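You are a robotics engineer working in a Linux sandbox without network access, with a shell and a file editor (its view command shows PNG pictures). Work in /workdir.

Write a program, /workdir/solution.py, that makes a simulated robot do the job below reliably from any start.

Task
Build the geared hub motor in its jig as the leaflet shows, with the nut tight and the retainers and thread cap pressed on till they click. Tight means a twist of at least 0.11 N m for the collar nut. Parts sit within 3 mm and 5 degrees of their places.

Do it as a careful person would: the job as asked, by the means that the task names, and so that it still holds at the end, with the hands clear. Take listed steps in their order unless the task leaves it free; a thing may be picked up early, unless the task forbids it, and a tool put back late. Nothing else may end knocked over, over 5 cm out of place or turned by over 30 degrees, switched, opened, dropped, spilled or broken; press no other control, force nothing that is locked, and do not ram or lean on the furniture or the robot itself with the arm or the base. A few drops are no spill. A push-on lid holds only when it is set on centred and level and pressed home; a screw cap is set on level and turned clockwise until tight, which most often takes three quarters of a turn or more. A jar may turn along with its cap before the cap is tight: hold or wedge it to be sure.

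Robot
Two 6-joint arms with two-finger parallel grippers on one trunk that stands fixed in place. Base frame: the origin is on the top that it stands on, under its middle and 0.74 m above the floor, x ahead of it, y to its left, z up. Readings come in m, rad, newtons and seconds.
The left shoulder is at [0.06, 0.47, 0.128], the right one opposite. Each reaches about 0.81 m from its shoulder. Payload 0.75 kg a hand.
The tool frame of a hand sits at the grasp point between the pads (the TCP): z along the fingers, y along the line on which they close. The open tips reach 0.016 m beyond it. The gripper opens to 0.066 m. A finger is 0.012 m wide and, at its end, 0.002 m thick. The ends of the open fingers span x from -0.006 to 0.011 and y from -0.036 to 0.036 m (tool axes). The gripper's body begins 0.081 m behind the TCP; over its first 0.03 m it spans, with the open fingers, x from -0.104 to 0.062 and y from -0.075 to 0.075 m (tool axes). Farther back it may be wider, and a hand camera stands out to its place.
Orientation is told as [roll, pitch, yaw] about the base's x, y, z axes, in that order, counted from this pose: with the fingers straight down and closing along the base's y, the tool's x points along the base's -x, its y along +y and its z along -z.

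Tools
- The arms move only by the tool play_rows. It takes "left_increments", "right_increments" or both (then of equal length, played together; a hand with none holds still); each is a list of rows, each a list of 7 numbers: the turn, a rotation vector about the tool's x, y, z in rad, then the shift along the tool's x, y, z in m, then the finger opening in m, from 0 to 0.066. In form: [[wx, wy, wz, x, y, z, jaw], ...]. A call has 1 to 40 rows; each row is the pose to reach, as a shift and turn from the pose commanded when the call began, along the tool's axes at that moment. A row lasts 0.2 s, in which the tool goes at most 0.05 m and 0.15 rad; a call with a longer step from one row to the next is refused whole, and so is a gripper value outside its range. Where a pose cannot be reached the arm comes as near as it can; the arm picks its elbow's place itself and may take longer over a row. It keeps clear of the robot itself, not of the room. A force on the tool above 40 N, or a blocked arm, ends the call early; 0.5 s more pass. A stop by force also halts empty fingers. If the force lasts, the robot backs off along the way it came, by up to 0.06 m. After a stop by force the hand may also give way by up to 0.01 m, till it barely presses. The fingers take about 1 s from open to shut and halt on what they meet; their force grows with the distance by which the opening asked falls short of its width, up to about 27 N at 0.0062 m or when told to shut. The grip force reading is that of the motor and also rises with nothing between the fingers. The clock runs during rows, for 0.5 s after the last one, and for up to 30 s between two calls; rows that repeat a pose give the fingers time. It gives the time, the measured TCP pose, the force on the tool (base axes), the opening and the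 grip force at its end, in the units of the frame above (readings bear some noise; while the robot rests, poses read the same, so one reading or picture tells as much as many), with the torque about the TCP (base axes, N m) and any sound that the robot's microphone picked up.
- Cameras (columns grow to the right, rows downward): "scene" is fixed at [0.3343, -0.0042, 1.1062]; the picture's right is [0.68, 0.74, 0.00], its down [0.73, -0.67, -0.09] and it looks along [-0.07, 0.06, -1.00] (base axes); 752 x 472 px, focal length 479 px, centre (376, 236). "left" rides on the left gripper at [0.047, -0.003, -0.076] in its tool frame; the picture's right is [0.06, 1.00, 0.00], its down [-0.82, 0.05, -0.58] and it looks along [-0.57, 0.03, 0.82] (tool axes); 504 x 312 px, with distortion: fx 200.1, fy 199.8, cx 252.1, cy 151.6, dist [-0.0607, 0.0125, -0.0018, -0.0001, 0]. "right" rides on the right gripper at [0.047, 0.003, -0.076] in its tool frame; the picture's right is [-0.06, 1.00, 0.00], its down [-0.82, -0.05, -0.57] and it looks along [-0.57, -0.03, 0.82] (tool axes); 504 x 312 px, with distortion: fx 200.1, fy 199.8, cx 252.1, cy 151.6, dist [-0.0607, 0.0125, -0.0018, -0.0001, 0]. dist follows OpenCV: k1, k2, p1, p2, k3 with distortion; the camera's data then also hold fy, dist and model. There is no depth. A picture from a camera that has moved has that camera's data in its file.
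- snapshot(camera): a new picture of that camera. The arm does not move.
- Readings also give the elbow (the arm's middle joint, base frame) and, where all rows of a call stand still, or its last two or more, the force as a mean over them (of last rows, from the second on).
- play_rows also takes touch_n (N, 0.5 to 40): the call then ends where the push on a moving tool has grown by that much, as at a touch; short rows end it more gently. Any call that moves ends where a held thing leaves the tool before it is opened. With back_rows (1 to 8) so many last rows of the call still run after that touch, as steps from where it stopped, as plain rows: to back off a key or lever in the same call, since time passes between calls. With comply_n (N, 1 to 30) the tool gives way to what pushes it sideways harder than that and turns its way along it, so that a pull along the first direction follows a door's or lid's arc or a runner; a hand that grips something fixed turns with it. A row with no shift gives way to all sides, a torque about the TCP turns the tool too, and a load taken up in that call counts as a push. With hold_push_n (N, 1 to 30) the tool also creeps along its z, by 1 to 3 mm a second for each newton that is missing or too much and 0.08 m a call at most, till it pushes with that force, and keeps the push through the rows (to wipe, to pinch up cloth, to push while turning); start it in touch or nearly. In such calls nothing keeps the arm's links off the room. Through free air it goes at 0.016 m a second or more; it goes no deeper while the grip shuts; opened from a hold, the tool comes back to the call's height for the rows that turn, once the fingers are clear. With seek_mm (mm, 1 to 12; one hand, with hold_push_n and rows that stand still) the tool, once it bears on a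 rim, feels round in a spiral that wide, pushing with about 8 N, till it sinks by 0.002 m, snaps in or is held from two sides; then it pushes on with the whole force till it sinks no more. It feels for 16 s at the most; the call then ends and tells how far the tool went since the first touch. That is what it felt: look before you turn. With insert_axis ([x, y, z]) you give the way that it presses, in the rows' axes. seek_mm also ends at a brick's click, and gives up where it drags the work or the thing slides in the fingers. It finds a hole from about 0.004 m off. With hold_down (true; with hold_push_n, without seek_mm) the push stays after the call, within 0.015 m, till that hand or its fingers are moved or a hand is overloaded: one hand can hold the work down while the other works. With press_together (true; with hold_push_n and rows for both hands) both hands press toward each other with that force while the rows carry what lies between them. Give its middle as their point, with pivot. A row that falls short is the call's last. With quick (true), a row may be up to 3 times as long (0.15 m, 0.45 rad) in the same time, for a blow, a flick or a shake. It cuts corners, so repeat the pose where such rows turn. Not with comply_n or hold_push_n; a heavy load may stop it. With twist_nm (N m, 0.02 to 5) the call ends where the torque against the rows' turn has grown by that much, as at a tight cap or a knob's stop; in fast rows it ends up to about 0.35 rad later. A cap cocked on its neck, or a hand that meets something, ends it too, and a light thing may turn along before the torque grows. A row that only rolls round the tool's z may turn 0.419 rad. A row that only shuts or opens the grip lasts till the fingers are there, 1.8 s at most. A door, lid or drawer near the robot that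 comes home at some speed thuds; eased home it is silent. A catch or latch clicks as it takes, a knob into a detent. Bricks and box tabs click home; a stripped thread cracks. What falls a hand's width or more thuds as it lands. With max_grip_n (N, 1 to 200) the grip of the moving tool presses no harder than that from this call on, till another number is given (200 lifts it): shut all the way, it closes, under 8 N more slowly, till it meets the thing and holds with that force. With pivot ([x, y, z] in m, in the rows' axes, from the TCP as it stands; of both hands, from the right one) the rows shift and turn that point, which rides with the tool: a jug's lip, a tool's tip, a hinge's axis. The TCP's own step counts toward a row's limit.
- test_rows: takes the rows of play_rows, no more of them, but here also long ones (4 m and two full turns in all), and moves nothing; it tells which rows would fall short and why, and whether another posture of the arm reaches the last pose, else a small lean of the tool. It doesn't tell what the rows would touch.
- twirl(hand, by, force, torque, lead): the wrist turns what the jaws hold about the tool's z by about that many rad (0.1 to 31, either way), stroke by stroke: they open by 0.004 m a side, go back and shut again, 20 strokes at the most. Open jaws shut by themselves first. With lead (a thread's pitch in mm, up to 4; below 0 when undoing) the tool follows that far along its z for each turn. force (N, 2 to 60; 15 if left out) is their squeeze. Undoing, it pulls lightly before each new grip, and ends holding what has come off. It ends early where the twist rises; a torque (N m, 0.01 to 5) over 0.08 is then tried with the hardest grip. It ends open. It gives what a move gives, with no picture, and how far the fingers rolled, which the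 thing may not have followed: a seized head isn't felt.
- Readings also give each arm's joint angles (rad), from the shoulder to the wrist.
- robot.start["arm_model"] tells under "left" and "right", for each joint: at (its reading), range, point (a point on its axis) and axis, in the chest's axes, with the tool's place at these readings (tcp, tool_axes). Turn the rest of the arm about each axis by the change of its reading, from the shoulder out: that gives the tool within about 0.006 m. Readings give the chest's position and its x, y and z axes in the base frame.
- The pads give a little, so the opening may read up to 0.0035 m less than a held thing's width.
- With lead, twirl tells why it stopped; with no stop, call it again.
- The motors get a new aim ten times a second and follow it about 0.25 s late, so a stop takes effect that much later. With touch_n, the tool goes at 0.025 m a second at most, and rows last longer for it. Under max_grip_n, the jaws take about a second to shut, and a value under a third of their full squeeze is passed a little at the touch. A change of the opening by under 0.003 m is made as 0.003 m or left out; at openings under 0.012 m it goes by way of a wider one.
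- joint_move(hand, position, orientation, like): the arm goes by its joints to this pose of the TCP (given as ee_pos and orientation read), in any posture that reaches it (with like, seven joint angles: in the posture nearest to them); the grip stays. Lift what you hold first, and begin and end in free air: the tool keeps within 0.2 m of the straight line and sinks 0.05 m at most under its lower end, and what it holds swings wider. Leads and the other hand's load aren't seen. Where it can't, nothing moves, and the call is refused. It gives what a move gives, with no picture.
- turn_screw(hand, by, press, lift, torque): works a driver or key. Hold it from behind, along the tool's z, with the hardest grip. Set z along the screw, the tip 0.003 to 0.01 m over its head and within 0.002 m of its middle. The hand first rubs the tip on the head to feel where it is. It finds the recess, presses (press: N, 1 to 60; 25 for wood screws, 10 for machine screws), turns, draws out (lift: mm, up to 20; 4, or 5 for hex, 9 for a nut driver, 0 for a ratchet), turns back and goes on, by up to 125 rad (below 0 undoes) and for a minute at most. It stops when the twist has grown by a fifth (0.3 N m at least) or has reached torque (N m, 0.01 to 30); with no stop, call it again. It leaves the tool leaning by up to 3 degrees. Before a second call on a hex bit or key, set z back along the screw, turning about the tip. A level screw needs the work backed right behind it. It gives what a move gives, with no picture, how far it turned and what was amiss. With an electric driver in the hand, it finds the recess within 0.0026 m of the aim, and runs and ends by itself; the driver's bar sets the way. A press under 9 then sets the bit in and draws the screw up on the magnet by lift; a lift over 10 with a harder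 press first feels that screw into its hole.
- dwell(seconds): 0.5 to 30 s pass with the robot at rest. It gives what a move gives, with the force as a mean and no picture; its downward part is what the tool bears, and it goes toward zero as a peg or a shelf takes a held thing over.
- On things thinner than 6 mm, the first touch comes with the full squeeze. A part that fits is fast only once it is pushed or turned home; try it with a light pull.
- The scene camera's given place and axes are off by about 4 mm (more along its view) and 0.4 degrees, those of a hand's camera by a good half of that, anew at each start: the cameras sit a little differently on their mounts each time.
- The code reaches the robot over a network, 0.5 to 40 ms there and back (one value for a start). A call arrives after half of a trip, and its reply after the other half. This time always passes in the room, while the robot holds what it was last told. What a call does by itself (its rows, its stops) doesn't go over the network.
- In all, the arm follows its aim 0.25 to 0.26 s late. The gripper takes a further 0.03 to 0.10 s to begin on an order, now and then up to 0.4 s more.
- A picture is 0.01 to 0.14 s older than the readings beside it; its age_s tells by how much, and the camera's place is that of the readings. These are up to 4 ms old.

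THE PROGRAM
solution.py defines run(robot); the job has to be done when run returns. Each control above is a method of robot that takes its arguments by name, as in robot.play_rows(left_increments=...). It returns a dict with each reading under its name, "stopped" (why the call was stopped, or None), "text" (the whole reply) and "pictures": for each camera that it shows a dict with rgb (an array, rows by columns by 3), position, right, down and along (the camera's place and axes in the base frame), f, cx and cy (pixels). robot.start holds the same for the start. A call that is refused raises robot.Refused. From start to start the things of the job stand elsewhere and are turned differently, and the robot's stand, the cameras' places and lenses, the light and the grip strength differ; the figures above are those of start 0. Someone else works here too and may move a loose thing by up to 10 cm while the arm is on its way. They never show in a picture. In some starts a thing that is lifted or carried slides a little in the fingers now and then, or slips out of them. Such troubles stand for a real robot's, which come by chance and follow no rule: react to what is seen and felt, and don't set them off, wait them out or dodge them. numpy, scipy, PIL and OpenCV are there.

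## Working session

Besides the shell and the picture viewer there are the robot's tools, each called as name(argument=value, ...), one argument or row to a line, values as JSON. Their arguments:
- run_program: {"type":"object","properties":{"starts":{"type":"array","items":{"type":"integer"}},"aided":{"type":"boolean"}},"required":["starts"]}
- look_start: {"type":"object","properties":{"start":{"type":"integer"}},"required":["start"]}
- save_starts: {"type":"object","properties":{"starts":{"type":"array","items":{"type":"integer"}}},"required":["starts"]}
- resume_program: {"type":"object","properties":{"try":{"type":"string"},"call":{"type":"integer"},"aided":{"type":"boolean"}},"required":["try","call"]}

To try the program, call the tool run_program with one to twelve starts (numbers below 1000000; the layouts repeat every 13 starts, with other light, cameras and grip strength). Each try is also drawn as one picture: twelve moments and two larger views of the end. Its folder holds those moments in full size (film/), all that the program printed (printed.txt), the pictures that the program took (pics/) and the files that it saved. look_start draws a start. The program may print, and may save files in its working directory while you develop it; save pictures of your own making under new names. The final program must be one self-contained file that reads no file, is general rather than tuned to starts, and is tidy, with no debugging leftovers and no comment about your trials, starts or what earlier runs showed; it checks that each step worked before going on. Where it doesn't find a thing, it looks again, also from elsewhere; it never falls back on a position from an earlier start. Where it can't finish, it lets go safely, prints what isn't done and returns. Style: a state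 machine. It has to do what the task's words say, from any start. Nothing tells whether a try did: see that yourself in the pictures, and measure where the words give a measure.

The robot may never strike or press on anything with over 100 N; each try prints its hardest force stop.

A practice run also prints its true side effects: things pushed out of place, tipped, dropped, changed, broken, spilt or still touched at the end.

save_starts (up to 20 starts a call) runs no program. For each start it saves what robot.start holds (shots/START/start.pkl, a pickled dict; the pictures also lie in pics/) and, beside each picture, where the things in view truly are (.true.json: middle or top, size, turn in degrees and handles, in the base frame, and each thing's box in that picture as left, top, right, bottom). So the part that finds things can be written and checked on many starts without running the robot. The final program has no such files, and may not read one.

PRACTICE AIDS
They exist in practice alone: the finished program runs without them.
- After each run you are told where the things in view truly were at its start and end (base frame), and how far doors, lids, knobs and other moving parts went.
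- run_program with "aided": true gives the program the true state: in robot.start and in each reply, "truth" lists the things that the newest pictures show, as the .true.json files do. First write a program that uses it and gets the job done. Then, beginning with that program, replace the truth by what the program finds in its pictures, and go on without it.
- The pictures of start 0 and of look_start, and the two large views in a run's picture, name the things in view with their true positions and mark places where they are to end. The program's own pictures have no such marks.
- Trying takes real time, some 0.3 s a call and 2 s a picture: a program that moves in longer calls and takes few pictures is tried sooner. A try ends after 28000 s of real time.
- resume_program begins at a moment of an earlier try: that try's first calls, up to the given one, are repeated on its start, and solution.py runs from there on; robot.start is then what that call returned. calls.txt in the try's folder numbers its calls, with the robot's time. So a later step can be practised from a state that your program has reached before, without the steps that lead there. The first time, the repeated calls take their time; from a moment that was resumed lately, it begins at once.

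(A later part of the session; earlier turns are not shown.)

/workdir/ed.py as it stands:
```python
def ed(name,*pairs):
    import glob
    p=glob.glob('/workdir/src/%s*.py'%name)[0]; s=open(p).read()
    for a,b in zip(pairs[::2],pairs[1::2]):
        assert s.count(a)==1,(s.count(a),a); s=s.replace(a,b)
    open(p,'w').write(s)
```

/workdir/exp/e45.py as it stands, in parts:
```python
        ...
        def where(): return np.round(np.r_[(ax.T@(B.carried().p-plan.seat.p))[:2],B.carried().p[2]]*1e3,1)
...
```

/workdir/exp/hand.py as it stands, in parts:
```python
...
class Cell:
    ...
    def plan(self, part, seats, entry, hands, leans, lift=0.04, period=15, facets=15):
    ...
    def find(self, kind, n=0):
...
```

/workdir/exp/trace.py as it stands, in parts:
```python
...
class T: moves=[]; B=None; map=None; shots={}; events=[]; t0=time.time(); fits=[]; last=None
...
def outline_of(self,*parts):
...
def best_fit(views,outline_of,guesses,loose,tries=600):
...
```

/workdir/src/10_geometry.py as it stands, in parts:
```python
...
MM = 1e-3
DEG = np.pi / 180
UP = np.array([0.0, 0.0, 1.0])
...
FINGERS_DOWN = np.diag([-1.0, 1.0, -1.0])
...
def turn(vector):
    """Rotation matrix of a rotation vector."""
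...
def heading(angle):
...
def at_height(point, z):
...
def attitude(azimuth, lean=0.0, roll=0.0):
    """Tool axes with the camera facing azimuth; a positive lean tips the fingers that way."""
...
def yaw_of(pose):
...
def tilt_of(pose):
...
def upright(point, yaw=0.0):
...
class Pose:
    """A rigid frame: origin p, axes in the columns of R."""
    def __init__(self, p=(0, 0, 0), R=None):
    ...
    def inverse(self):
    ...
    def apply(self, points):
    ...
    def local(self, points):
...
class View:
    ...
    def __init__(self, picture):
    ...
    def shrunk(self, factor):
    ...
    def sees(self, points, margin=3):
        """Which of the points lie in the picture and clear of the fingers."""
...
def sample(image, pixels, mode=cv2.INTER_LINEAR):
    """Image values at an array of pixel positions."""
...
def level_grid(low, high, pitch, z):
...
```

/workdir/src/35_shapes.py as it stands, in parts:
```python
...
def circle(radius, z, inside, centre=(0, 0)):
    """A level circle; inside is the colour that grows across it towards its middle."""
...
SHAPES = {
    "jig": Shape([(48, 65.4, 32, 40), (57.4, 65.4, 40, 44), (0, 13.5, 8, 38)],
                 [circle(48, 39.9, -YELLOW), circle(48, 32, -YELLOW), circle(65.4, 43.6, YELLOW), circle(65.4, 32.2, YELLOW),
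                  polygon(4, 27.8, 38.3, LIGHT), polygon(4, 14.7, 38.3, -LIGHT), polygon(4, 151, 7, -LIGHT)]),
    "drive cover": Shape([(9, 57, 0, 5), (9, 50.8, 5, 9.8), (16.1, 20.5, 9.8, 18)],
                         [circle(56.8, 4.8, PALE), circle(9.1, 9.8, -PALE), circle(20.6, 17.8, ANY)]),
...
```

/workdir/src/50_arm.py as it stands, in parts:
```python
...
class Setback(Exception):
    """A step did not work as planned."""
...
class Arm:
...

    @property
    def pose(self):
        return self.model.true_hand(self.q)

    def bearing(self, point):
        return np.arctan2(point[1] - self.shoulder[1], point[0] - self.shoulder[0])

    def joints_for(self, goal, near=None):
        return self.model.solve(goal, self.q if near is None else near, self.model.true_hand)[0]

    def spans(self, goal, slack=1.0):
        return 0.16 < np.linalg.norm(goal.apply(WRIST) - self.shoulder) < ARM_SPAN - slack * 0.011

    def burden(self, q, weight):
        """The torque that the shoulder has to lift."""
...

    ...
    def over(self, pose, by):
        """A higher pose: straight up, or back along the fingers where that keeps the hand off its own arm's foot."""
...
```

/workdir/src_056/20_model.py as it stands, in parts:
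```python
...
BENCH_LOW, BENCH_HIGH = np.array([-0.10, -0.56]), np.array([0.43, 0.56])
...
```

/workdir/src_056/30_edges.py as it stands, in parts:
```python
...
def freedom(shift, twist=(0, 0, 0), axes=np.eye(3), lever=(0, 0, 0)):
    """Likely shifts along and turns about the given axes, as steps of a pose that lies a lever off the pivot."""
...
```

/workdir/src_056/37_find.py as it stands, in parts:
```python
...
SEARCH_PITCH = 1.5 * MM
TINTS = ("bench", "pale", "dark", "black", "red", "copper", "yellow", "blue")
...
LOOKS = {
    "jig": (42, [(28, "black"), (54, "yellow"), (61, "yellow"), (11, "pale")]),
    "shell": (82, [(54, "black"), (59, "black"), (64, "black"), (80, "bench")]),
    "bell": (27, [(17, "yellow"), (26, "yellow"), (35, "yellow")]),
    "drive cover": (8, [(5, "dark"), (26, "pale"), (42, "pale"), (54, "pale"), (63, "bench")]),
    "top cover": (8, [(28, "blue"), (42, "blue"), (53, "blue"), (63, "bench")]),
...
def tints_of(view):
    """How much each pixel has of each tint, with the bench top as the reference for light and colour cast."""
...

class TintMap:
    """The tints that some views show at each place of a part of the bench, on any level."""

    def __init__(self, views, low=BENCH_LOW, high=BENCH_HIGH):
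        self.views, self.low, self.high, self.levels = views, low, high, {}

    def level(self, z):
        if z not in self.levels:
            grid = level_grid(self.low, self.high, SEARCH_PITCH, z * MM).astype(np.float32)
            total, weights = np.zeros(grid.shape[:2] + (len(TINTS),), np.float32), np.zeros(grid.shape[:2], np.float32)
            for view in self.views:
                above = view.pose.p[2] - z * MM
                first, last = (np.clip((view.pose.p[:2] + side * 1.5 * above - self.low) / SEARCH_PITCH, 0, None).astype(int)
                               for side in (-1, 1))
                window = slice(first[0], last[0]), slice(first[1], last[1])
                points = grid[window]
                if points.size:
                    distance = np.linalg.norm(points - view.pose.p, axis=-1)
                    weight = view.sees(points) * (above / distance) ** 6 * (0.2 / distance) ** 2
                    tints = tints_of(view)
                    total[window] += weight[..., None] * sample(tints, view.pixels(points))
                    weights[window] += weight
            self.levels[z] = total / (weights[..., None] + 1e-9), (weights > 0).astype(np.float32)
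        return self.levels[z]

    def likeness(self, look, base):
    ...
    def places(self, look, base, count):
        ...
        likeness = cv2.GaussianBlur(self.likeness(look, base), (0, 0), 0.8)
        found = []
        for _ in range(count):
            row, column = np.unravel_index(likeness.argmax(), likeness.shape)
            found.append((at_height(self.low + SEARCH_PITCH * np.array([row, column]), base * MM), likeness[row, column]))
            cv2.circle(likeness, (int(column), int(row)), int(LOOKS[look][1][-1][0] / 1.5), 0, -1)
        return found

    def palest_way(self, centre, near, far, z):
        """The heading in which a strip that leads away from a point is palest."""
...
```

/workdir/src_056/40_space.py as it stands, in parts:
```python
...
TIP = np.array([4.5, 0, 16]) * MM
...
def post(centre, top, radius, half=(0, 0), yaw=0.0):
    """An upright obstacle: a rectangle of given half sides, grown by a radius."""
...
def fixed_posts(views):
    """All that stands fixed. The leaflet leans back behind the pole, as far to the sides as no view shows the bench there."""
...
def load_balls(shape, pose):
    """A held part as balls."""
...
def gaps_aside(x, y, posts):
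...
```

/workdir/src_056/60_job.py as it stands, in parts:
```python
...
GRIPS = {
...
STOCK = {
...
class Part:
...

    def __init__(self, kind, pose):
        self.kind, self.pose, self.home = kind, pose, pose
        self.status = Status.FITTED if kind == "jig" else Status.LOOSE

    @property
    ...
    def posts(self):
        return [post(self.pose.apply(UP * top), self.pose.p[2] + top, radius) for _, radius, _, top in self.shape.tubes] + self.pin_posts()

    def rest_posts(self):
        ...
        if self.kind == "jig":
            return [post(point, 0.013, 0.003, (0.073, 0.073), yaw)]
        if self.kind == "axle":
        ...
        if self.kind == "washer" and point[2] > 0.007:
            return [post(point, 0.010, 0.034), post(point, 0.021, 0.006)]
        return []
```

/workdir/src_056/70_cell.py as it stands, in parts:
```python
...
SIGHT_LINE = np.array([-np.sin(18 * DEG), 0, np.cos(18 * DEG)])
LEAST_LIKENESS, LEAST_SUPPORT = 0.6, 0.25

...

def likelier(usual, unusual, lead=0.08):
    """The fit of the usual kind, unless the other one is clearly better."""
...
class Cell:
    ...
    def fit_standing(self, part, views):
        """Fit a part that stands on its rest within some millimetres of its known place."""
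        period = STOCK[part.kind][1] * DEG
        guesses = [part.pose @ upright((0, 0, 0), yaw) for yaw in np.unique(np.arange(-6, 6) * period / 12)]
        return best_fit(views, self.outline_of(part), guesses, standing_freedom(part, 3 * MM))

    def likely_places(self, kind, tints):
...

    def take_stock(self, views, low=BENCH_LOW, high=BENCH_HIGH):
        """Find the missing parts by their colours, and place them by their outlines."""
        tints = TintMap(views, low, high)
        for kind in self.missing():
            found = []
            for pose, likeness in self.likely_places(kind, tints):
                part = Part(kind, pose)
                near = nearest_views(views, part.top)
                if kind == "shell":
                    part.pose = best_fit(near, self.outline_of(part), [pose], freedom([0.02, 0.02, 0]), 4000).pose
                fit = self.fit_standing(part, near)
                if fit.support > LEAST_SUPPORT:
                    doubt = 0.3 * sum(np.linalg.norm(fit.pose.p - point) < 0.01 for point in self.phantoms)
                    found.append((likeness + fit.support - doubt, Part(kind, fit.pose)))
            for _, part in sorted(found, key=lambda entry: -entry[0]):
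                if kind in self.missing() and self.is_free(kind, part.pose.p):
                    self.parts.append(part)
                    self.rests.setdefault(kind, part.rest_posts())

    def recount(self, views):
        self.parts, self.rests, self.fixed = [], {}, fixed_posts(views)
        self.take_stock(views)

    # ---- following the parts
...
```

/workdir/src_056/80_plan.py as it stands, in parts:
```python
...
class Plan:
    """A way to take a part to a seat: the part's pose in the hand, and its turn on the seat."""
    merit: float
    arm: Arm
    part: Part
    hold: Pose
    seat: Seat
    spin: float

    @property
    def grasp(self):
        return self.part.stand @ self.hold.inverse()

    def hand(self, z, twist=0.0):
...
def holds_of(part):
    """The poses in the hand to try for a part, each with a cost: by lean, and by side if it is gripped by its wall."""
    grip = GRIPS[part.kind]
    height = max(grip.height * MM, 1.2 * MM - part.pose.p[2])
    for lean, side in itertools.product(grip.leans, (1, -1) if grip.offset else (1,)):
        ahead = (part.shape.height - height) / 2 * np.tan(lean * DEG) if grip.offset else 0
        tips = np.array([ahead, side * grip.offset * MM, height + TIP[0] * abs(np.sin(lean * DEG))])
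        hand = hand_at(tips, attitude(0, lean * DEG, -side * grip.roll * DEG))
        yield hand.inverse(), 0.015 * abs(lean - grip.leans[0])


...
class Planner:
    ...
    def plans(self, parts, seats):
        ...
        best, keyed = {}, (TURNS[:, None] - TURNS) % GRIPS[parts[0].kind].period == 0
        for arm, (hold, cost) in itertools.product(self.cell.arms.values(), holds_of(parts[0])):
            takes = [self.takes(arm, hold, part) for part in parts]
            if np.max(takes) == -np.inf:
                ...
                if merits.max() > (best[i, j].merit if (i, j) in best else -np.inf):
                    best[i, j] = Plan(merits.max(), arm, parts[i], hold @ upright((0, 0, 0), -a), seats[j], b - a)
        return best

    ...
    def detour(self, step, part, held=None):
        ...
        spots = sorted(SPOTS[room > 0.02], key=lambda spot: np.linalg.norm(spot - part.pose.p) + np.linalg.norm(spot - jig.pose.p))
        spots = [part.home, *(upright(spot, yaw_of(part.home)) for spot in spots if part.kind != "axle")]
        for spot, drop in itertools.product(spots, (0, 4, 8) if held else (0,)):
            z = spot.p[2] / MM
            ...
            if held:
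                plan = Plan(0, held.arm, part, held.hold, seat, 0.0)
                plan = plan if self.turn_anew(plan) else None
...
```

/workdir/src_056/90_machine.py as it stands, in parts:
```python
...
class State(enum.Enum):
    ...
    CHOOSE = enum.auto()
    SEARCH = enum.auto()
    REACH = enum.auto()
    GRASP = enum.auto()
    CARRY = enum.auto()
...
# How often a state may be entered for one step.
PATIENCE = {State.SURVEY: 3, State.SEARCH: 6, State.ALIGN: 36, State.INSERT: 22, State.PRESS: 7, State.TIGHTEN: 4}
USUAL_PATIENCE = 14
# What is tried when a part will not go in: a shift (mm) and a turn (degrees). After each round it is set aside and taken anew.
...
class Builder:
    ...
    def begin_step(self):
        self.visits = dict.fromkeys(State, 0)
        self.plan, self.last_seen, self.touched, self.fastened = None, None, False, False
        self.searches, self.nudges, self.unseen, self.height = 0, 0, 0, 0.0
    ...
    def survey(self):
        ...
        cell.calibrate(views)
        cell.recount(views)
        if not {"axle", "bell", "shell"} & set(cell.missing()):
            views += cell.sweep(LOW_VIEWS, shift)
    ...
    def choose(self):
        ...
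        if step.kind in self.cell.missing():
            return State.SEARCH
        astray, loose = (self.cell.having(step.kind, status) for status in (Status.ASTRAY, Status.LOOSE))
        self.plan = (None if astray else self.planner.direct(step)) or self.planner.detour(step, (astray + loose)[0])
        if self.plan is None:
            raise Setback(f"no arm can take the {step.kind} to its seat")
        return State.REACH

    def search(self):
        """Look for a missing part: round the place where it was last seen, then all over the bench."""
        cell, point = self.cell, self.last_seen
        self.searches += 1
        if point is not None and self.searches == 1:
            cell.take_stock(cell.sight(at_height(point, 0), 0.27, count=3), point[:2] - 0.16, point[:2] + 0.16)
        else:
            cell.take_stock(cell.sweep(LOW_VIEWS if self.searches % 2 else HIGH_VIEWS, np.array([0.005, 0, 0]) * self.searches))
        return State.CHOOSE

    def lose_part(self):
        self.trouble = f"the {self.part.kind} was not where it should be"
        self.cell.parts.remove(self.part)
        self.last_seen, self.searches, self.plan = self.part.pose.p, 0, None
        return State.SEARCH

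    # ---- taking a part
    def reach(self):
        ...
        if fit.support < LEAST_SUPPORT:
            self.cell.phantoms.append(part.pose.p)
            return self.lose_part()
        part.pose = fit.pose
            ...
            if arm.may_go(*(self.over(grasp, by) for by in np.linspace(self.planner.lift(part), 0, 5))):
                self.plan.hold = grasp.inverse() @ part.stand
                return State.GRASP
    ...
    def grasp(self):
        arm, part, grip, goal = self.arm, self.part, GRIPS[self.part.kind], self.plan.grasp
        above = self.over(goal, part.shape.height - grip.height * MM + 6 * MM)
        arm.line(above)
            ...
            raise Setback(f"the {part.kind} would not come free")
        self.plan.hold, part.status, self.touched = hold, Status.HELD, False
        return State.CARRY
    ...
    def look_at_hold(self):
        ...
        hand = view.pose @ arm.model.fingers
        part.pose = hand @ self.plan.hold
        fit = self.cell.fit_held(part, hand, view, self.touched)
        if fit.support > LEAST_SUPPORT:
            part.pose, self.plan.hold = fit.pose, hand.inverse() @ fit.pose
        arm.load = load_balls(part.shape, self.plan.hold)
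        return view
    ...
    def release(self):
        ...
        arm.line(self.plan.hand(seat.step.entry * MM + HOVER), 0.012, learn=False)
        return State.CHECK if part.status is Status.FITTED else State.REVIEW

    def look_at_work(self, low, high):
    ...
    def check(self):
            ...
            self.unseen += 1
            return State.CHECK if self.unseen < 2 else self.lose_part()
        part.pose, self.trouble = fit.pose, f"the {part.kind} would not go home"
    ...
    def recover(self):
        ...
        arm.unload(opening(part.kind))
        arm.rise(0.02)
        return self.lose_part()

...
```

```bash
cd /workdir && python - <<'E'
from ed import ed
ed('37','''    def palest_way(''','''    def blots(self, tint, shape, posts, count=4):
        """The likeliest middles of a thing of some tint that lies anyhow, on the bench or on a post."""
        grid = level_grid(self.low, self.high, SEARCH_PITCH, 0.0).astype(np.float32)
        ground = np.max([row[2] * (gaps_aside(*grid.T[:2], row) < 0).T for row in posts], 0)
        least, most = min(shape.radius, shape.height / 2), np.hypot(shape.radius, shape.height / 2)
        best = np.zeros(ground.shape, np.float32)
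        for z in np.arange(least, 0.17, 0.004):
            share = self.level(z / MM)[0][..., TINTS.index(tint)]
            inner, outer = (cv2.GaussianBlur(share, (0, 0), spread * shape.radius / SEARCH_PITCH) for spread in (0.6, 1.0))
            better = (inner - outer > best) & (z > ground + least - 0.003) & (z < ground + most + 0.003)
            best[better], grid[better, 2] = (inner - outer)[better], z
        return [grid[cell].astype(float) for cell, strength in peaks(best, 1.2 * shape.radius, count) if strength > 0.05]

    def palest_way(''',
'''        self.views, self.low, self.high, self.levels = views, low, high, {}

    def level(self, z):
        if z not in self.levels:
            grid = level_grid(self.low, self.high, SEARCH_PITCH, z * MM).astype(np.float32)
            total, weights = np.zeros(grid.shape[:2] + (len(TINTS),), np.float32), np.zeros(grid.shape[:2], np.float32)
            for view in self.views:
                above = view.pose.p[2] - z * MM
                first, last = (np.clip((view.pose.p[:2] + side * 1.5 * above - self.low) / SEARCH_PITCH, 0, None).astype(int)
                               for side in (-1, 1))
                window = slice(first[0], last[0]), slice(first[1], last[1])
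                points = grid[window]
                if points.size:
                    distance = np.linalg.norm(points - view.pose.p, axis=-1)
                    weight = view.sees(points) * (above / distance) ** 6 * (0.2 / distance) ** 2
                    tints = tints_of(view)
                    total[window] += weight[..., None] * sample(tints, view.pixels(points))
                    weights[window] += weight
            self.levels[z] = total / (weights[..., None] + 1e-9), (weights > 0).astype(np.float32)
        return self.levels[z]
''','''        self.views, self.low, self.high = views, low, high

    @functools.lru_cache(3)
    def level(self, z):
        grid = level_grid(self.low, self.high, SEARCH_PITCH, z * MM).astype(np.float32)
        total, weights = np.zeros(grid.shape[:2] + (len(TINTS),), np.float32), np.zeros(grid.shape[:2], np.float32)
        for view in self.views:
            above = view.pose.p[2] - z * MM
            first, last = (np.clip((view.pose.p[:2] + side * 1.5 * above - self.low) / SEARCH_PITCH, 0, None).astype(int)
                           for side in (-1, 1))
            window = slice(first[0], last[0]), slice(first[1], last[1])
            points = grid[window]
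            if points.size:
                distance = np.linalg.norm(points - view.pose.p, axis=-1)
                weight = view.sees(points) * (above / distance) ** 6 * (0.2 / distance) ** 2
                total[window] += weight[..., None] * sample(tints_of(view), view.pixels(points))
                weights[window] += weight
        return total / (weights[..., None] + 1e-9), (weights > 0).astype(np.float32)
''','''        found = []
        for _ in range(count):
            row, column = np.unravel_index(likeness.argmax(), likeness.shape)
            found.append((at_height(self.low + SEARCH_PITCH * np.array([row, column]), base * MM), likeness[row, column]))
            cv2.circle(likeness, (int(column), int(row)), int(LOOKS[look][1][-1][0] / 1.5), 0, -1)
        return found
''','''        return [(at_height(self.low + SEARCH_PITCH * np.array(cell), base * MM), value)
                for cell, value in peaks(likeness, LOOKS[look][1][-1][0] * MM, count)]
''','''class TintMap:''','''def tints_on(kind):
    """The tints of a thing, from its middle outwards."""
    return [name for _, name in LOOKS.get(kind, (0, []))[1] if name in TINTS[1:]]


def peaks(values, apart, count):
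    """The highest cells of a map that lie some way apart, with their values."""
    for _ in range(count):
        row, column = np.unravel_index(values.argmax(), values.shape)
        yield (row, column), values[row, column]
        cv2.circle(values, (int(column), int(row)), int(apart / SEARCH_PITCH), 0, -1)


class TintMap:''')
ed('60','''    def __init__(self, kind, pose):
        self.kind, self.pose, self.home = kind, pose, pose
        self.status = Status.FITTED if kind == "jig" else Status.LOOSE
''','''    def __init__(self, kind, pose, status=Status.LOOSE):
        self.kind, self.pose, self.home = kind, pose, pose if status is Status.LOOSE else None
        self.status = Status.FITTED if kind == "jig" else status
''','''    @property
    def stand(self):
        """The part's pose, set upright about the place where it is gripped."""
        rise = UP * GRIPS[self.kind].height * MM
        return upright(self.pose.apply(rise) - rise, yaw_of(self.pose))
''','''    @property
    def middle(self):
        return self.pose.apply(UP * self.shape.height / 2)

    @property
    def toppled(self):
        return tilt_of(self.pose) > 16 * DEG

    @property
    def stand(self):
        """The pose to grip the part in: a slight tilt is taken out, about the place of the grip."""
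        rise = UP * GRIPS[self.kind].height * MM
        return self.pose if self.toppled else upright(self.pose.apply(rise) - rise, yaw_of(self.pose))
''','''        return [post(self.pose.apply(UP * top), self.pose.p[2] + top, radius) for _, radius, _, top in self.shape.tubes] + self.pin_posts()
''','''        slope = np.sin(tilt_of(self.stand))
        ends = [(self.pose.apply(UP * z), radius) for _, radius, *levels in self.shape.tubes for z in levels[not self.toppled:]]
        return [post(end, end[2] + slope * radius, radius) for end, radius in ends] + self.pin_posts()
''','post(point, 0.013, 0.003, (0.073','post(point, 0.011, 0.003, (0.073','post(point, 0.010, 0.034)','post(point, 0.008, 0.034)')
ed('70','''    def take_stock(self, views, low=BENCH_LOW, high=BENCH_HIGH):
        """Find the missing parts by their colours, and place them by their outlines."""
        tints = TintMap(views, low, high)
        for kind in self.missing():
            found = []
            for pose, likeness in self.likely_places(kind, tints):
                part = Part(kind, pose)
                near = nearest_views(views, part.top)
                if kind == "shell":
                    part.pose = best_fit(near, self.outline_of(part), [pose], freedom([0.02, 0.02, 0]), 4000).pose
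                fit = self.fit_standing(part, near)
                if fit.support > LEAST_SUPPORT:
                    doubt = 0.3 * sum(np.linalg.norm(fit.pose.p - point) < 0.01 for point in self.phantoms)
                    found.append((likeness + fit.support - doubt, Part(kind, fit.pose)))
            for _, part in sorted(found, key=lambda entry: -entry[0]):
                if kind in self.missing() and self.is_free(kind, part.pose.p):
                    self.parts.append(part)
                    self.rests.setdefault(kind, part.rest_posts())

    def recount(self, views):
        self.parts, self.rests, self.fixed = [], {}, fixed_posts(views)
        self.take_stock(views)
''','''    def standing_finds(self, kind, tints):
        """What may be a part on its rest, found by its colours and placed by its outline; each with a merit."""
        for pose, likeness in self.likely_places(kind, tints):
            part = Part(kind, pose)
            near = nearest_views(tints.views, part.top)
            if kind == "shell":
                part.pose = best_fit(near, self.outline_of(part), [pose], freedom([0.02, 0.02, 0]), 4000).pose
            fit = self.fit_standing(part, near)
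            if fit.support > LEAST_SUPPORT:
                yield likeness + fit.support, Part(kind, fit.pose)

    def ranked(self, finds):
        """The parts found, with the likeliest first; a place that has misled before counts less."""
        def doubt(part):
            return 0.3 * sum(np.linalg.norm(part.middle - point) < 0.01 for point in self.phantoms)

        return [part for _, part in sorted(finds, key=lambda find: doubt(find[1]) - find[0])]

    def admit(self, part):
        self.parts.append(part)
        if part.status is not Status.ASTRAY:
            self.rests.setdefault(part.kind, part.rest_posts())

    def take_stock(self, views):
        self.parts, self.rests, self.fixed = [], {}, fixed_posts(views)
        tints = TintMap(views)
        for kind in STOCK:
            for part in self.ranked(self.standing_finds(kind, tints)):
                if kind in self.missing() and self.is_free(kind, part.pose.p):
                    self.admit(part)

    # ---- finding what has fallen

    def without(self, tint, view):
        """A view in which the known things of some tint look like the bench."""
        mask = np.zeros_like(view.covered)
        for part in sorted(self.parts, key=lambda part: part.top[2]):
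            if part.kind != "axle" and view.pose.local(part.top)[2] > part.shape.radius:
                pixels = view.pixels(load_balls(part.shape, part.pose)[:, :3])
                cv2.fillConvexPoly(mask, cv2.convexHull(np.int32(np.rint(pixels))), int(tint in tints_on(part.kind)))
        painted = copy.copy(view)
        painted.rgb = np.where(cv2.dilate(mask, None)[..., None], view.bench_colour, view.rgb).astype(np.uint8)
        return painted

    def fit_fallen(self, kind, middle, views):
        """Fit a part that lies anyhow: at each of many tilts in small pictures, then the best of these in the full ones."""
        shape, outline = SHAPES[kind], self.outline_of(Part(kind, Pose(middle)))
        tilts = np.arange(0, 91 if shape.reversible else 181 if shape.radius < SMALL else 46, 22.5) * DEG
        guesses = [Pose(middle, turn(tilt * heading(way))) @ Pose(-UP * shape.height / 2)
                   for tilt in tilts for way in np.linspace(0, 2 * np.pi, int(15 * np.sin(tilt) + 1.5), endpoint=False)]
        small = [view.shrunk(min(1, 10 * np.linalg.norm(view.pose.p - middle) / shape.radius / view.focal[0])) for view in views]
        wide = freedom(np.array([1, 1, 1.5]) * (1 * MM + 0.15 * shape.radius), [8 * DEG] * 3)
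        narrow = freedom([1 * MM + 0.03 * shape.radius] * 3, [5 * DEG] * 3)
        rough = sorted((best_fit(small, outline, [guess], wide, 800) for guess in guesses), key=lambda fit: -fit.merit)[:4]
        fine = [best_fit(views, outline, spun(kind, fit.pose), narrow, 1000) for fit in rough]
        return max(zip(fine, rough), key=lambda pair: pair[0].support + pair[1].support)[0]

    def fallen_finds(self, kind, views, *window):
        """What may be a part that has fallen; each with a merit."""
        for tint in tints_on(kind)[-1:]:
            for point in TintMap([self.without(tint, view) for view in views], *window).blots(tint, SHAPES[kind], self.posts()):
                fit = self.fit_fallen(kind, point, nearest_views(views, point, 3))
                if fit.support > LEAST_SUPPORT:
                    yield LEAST_LIKENESS + fit.support, Part(kind, fit.pose, Status.ASTRAY)

    def leads(self, kind, views, *window):
        return self.ranked([*self.standing_finds(kind, TintMap(views, *window)), *self.fallen_finds(kind, views, *window)])[:3]

    def confirm(self, part, views):
        """See in close views whether a part that was found is there, and whether it stands on its rest."""
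        fit = self.fit_fallen(part.kind, part.middle, views)
        if part.status is Status.ASTRAY:
            part.pose = upright(at_height(Part(part.kind, fit.pose).middle, 0))
        standing = self.fit_standing(part, views)
        fit = likelier(standing, fit)
        part.pose, part.status = fit.pose, Status.LOOSE if fit is standing else Status.ASTRAY
        if part.shape.reversible and tilt_of(part.pose) > 90 * DEG:
            part.pose = part.pose @ Pose(UP * part.shape.height, FINGERS_DOWN)
        return fit.support > (LEAST_SUPPORT if fit is standing else FALLEN_SUPPORT)
''','''        period = STOCK[part.kind][1] * DEG
        guesses = [part.pose @ upright((0, 0, 0), yaw) for yaw in np.unique(np.arange(-6, 6) * period / 12)]
        return best_fit(views, self.outline_of(part), guesses, standing_freedom(part, 3 * MM))
''','''        return best_fit(views, self.outline_of(part), spun(part.kind, part.pose), standing_freedom(part, 3 * MM))
''','''def likelier(''','''def spun(kind, pose):
    """A part's pose at the turns about its axis that its outline can tell apart."""
    return [pose @ upright((0, 0, 0), yaw) for yaw in np.unique(np.arange(-6, 6) * STOCK[kind][1] * DEG / 12)]


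def likelier(''','LEAST_LIKENESS, LEAST_SUPPORT = 0.6, 0.25','LEAST_LIKENESS, LEAST_SUPPORT, FALLEN_SUPPORT = 0.6, 0.25, 0.33\nSMALL = 20 * MM')
ed('80','''    """A way to take a part to a seat: the part's pose in the hand, and its turn on the seat."""
    merit: float
    arm: Arm
    part: Part
    hold: Pose
    seat: Seat
    spin: float

    @property
    def grasp(self):
        return self.part.stand @ self.hold.inverse()
''','''    """A way to take a part to a seat: the pose in the hand of the frame that meets the seat, and its turn on the seat.

    That frame is the part's own, unless the part is let go at a slant.
    """
    merit: float
    arm: Arm
    part: Part
    hold: Pose
    slant: Pose
    seat: Seat
    spin: float

    @property
    def held(self):
        """The part's pose in the hand."""
        return self.hold @ self.slant

    @held.setter
    def held(self, pose):
        self.hold = pose @ self.slant.inverse()

    @property
    def grasp(self):
        return self.part.stand @ self.held.inverse()
''','''    """The poses in the hand to try for a part, each with a cost: by lean, and by side if it is gripped by its wall."""
    grip = GRIPS[part.kind]
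    height = max(grip.height * MM, 1.2 * MM - part.pose.p[2])
''','''    """The holds and slants to try for a part, each with a cost: by lean, and by side if it is gripped by its wall.

    A small part that has toppled is turned only so far that it drops onto its underside or, from its top, onto its side.
    """
    grip, shape = GRIPS[part.kind], part.shape
    height = max(grip.height * MM, 2 * MM if part.status is Status.ASTRAY else 1.2 * MM - part.pose.p[2])
''','''        ahead = (part.shape.height - height)''','''        ahead = (shape.height - height)''',
'''        yield hand.inverse(), 0.015 * abs(lean - grip.leans[0])
''','''        yield hand.inverse(), Pose(), 0.015 * abs(lean - grip.leans[0])
    for (lean, tilt), side in itertools.product(RIGHTINGS * DEG if part.toppled and shape.radius < SMALL else [], (1, -1)):
        middle = UP * (shape.radius * np.sin(tilt) + shape.height / 2 * abs(np.cos(tilt)))
        hand = hand_at(middle, attitude(0, side * lean), TIP - UP * 3 * MM)
        yield hand.inverse(), Pose(middle, turn([0, side * tilt, 0])) @ Pose(-UP * shape.height / 2), tilt
''','''SPOTS =''','''RIGHTINGS = np.array([(40, 20), (30, 30), (40, 30), (42, 40), (40, 95), (42, 110)])     # the hand's lean and the part's tilt
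SPOTS =''','for arm, (hold, cost) in itertools.product(self.cell.arms.values(), holds_of(parts[0])):\n            takes = [self.takes(arm, hold, part)','for arm, (hold, slant, cost) in itertools.product(self.cell.arms.values(), holds_of(parts[0])):\n            takes = [self.takes(arm, hold @ slant, part)',
'''                    best[i, j] = Plan(merits.max(), arm, parts[i], hold @ upright((0, 0, 0), -a), seats[j], b - a)
''','''                    back = upright((0, 0, 0), -a)
                    best[i, j] = Plan(merits.max(), arm, parts[i], hold @ back, back.inverse() @ slant @ back, seats[j], b - a)
''','''        spots = [part.home, *(upright(spot, yaw_of(part.home)) for spot in spots if part.kind != "axle")]
''','''        spots = [part.home] * bool(part.home) + [Pose(spot) for spot in spots if part.kind != "axle"]
''','Plan(0, held.arm, part, held.hold, seat, 0.0)','Plan(0, held.arm, part, held.hold, held.slant, seat, 0.0)')
ed('90','''    SEARCH = enum.auto()
''','''    SEARCH = enum.auto()
    INSPECT = enum.auto()
''','State.SEARCH: 6,','State.SEARCH: 9,','USUAL_PATIENCE = 14','USUAL_PATIENCE = 14',
'{State.SURVEY: 3, ','{State.SURVEY: 3, State.CHOOSE: 30, ',
'self.plan, self.last_seen, self.touched, self.fastened = None, None, False, False','self.plan, self.lost, self.leads, self.touched, self.fastened = None, None, [], False, False',
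'''        cell.recount(views)
        if not''','''        cell.take_stock(views)
        if not''','''            cell.recount(views)''','''            cell.take_stock(views)''',
'''            return State.SEARCH
        astray,''','''            return State.INSPECT if self.leads else State.SEARCH
        astray,''','''            raise Setback(f"no arm can take the {step.kind} to its seat")
''','''            return self.lose((astray + loose)[0], "lies where no arm can take it")
''','''        cell, point = self.cell, self.last_seen
        self.searches += 1
        if point is not None and self.searches == 1:
            cell.take_stock(cell.sight(at_height(point, 0), 0.27, count=3), point[:2] - 0.16, point[:2] + 0.16)
        else:
            cell.take_stock(cell.sweep(LOW_VIEWS if self.searches % 2 else HIGH_VIEWS, np.array([0.005, 0, 0]) * self.searches))
        return State.CHOOSE

    def lose_part(self):
        self.trouble = f"the {self.part.kind} was not where it should be"
        self.cell.parts.remove(self.part)
        self.last_seen, self.searches, self.plan = self.part.pose.p, 0, None
        return State.SEARCH
''','''        cell, kind = self.cell, self.step.kind
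        self.searches += 1
        if self.lost and self.searches == 1:
            point = self.lost.pose.p * [1, 1, 0.4]
            self.leads = cell.leads(kind, cell.sight(point, 0.27, count=3), point[:2] - 0.18, point[:2] + 0.18)
        else:
            stations = LOW_VIEWS if self.searches % 2 else HIGH_VIEWS
            self.leads = cell.leads(kind, cell.sweep(stations, np.array([0.005, 0, 0]) * self.searches))
        return State.CHOOSE

    def inspect(self):
        """Look closely at what may be the missing part."""
        cell, part = self.cell, self.leads.pop(0)
        part.home = part.home or self.lost and self.lost.home
        cell.admit(part)
        if not cell.confirm(part, cell.sight(part.middle, 0.13 + part.shape.radius + part.shape.height / 2, count=3)):
            cell.dismiss(part)
        return State.CHOOSE

    def lose(self, part, how="was not where it should be"):
        self.cell.dismiss(part)
        self.trouble, self.lost, self.leads, self.searches, self.plan = f"the {part.kind} {how}", part, [], 0, None
        return State.SEARCH
''','''            self.cell.phantoms.append(part.pose.p)
            return self.lose_part()''','''            return self.lose(part)''',
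'self.plan.hold = grasp.inverse() @ part.stand','self.plan.held = grasp.inverse() @ part.stand',
'above = self.over(goal, part.shape.height - grip.height * MM + 6 * MM)','above = self.over(goal, np.max(part.posts(), 0)[2] - goal.apply(TIP)[2] + 7 * MM)',
'self.plan.hold, part.status, self.touched = hold,','self.plan.held, part.status, self.touched = hold,',
'part.pose = hand @ self.plan.hold','part.pose = hand @ self.plan.held','part.pose, self.plan.hold = fit.pose','part.pose, self.plan.held = fit.pose','load_balls(part.shape, self.plan.hold)','load_balls(part.shape, self.plan.held)',
'''        return State.CHECK if part.status is Status.FITTED else State.REVIEW
''','''        if tilt_of(self.plan.slant) > TILT_TOLERANCE:
            return self.lose(part, "would not stand upright")
        return State.CHECK if part.status is Status.FITTED else State.REVIEW
''','if self.unseen < 2 else self.lose_part()','if self.unseen < 2 else self.lose(part)','''        arm.rise(0.02)
        return self.lose_part()''','''        arm.rise(0.02)
        return self.lose(part, "slipped out of the fingers")''')
ed('70','''    def take_stock(self, views):''','''    def dismiss(self, part):
        self.parts.remove(part)
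        self.phantoms.append(part.middle)

    def take_stock(self, views):''')
E
grep -n "recount\|take_stock\|lose_part\|last_seen" src/* t28.py t30.py exp/trace.py; cat t28.py | head -30; cat t30.py
```

```text
src/70_cell.py:209:    def take_stock(self, views):
src/90_machine.py:93:        cell.take_stock(views)
src/90_machine.py:97:            cell.take_stock(views)
t28.py:15:    C,V,H,T=cell_of(s); t0=time.time(); C.take_stock(H if sys.argv[1]=='h' else V); off=undump('v/known.pkl')[s][0]; bad=[]
from dev import *
def cell_of(s):
    arms,B,V,H,T,scene=undump(f'v/s{s}.pkl'); C=Cell.__new__(Cell); C.arms,C.bench,C.parts,C.rests,C.phantoms=arms,B,[],{},[]
    for a in arms.values(): a.sounds=[]; a.model=B.models[a.hand]; a.slack.model=a.model
    for v in V+H: v.bench_colour=np.median(v.rgb[bench_mask(v.rgb)>0],0)
    C.fixed=fixed_posts(V)
    return C,V,H,T
if __name__=='__main__':
  SUP={}; _bf=best_fit
  import dev
  def bf(views,o,g,f,tries=600):
      r=_bf(views,o,g,f,tries); SUP[id(r.pose)]=r.support; SUP[len(SUP)]=r; return r
  dev.best_fit=bf
  for s in map(int,sys.argv[2:]):
    C,V,H,T=cell_of(s); t0=time.time(); C.take_stock(H if sys.argv[1]=='h' else V); off=undump('v/known.pkl')[s][0]; bad=[]
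    for t in T:
        k=NAMES[t['name']]; d=min([np.linalg.norm((p.pose.p-off-t['centre'])[:2]) for p in C.having(k)],default=9)
        if d>.0045: bad.append('%s %.1f'%(k,d*1000))
    ax=C.having('axle')
    print(s,'%.0fs'%(time.time()-t0),'missing',C.missing(),'bad',bad,'axle',ax and (round(yaw_of(ax[0].pose)/DEG,1),round(tilt_of(ax[0].pose)/DEG,1)),'jig %.1f'%(wrap(yaw_of(C.parts[0].pose),np.pi/2)/DEG),' '.join('%s%d'%(p.kind[:3],SUP[id(p.pose)]*100) for p in C.parts if SUP[id(p.pose)]<.55),flush=True)
    if sys.argv[1]!='h': dump(f'v/cell{s}.pkl',(C.parts,C.rests))
from t28 import *
import dev
def follow(self,path,learn=True): self.q=path[-1].copy(); self.aim=self.q; self.rows_n=getattr(self,'rows_n',0)+len(path)
Arm.follow=follow
Cell.look=lambda self,arm: None
for s in map(int,sys.argv[1:]):
    C,V,H,T=cell_of(s); C.parts,C.rests=undump(f'v/cell{s}.pkl'); [setattr(a,'slack',Slack(a.model)) for a in C.arms.values()]; P=Planner(C); out=[]; t00=time.time()
    for st in STEPS:
        t0=time.time(); pl=P.direct(st); dt=time.time()-t0; note=''
        if pl is None:
            p=C.having(st.kind,Status.LOOSE)[0]; d=P.detour(st,p); note=' DETOUR'
            if d: p.pose=p.home=d.seat.pose@upright((0,0,0),d.spin); pl=P.direct(st)
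        if pl is None:
            out.append('%s NONE'%st.kind); p.pose=P.seats(st)[0].pose; p.status=Status.FITTED; continue
        arm,p=pl.arm,pl.part; g=pl.grasp; sn=arm.stance(g)
        try:
            C.make_way_for(arm); arm.jaw=arm.width=opening(st.kind); lift=P.lift(p); stage='reach'
            arm.travel(raised(g,lift).moved(-lift*at_height(g.R[:,2],0)),C.posts()); arm.line(raised(g,lift)); arm.jaw=0; arm.width=GRIPS[st.kind].width*MM
            arm.load=load_balls(p.shape,pl.hold); w=arm.slack.weight=GRIPS[st.kind].weight; tq=[arm.burden(arm.model.rough_joints(x)[0],w) for x in (g,pl.hand(st.entry*MM+HOVER))]; note+=' T%.1f/%.1f'%tuple(tq) if max(tq)>8.3 and w else ''; p.status=Status.HELD; stage='carry'; arm.travel(pl.hand(st.entry*MM+HOVER),C.posts())
        except Setback as e: note+=' FAIL-'+stage
        arm.line(pl.hand(st.entry*MM+HOVER)); arm.load=NO_LOAD; arm.slack.weight=0; p.status=Status.FITTED; p.pose=pl.seat.pose@upright((0,0,0),pl.spin); tw=arm.stance(arm.pose)[3]
        try:
            stage='sight'; low=st.kind in('drive cover','bearing','carrier','gear','retainer') and st.seat<100
            z=p.top[2] if low else (p.top[2]+.198)/2
            C.sight(at_height(C.parts[0].pose.p,z),.135 if low else .135+max(.198-z,0),arm)
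            if st.let_go-st.seat>1.5 and st.kind not in('shell','nut') or st.kind=='cap':
                stage='prod'; top=p.top[2]; p.pose=raised(p.pose,(st.let_go-st.seat)*MM); a,h=P.prod(p,top,max(p.top[2]+.015,(st.entry+12)*MM)); p.pose=raised(p.pose,-(st.let_go-st.seat)*MM)
                note+=' p%s%.0f'%(a.hand[0],a.stance(Pose(p.top)@h.inverse())[5]/DEG); P.barred.clear()
            if st.kind=='nut': stage='wrench'; note+=' w'+P.wrench(p).hand[0]
        except Setback as e: note+=' FAIL-'+stage
        if pl.merit<1 or 'FAIL' in note or 'DET' in note or ' T' in note or st.kind=='bell' or os.environ.get('ALL'): out.append('%s %s%.0f m%.1f%s'%(st.kind[:4],arm.hand[0],sn[5]/DEG,pl.merit,note))
    print(s,'%.0fs'%(time.time()-t00),'|'.join(out),flush=True)
```

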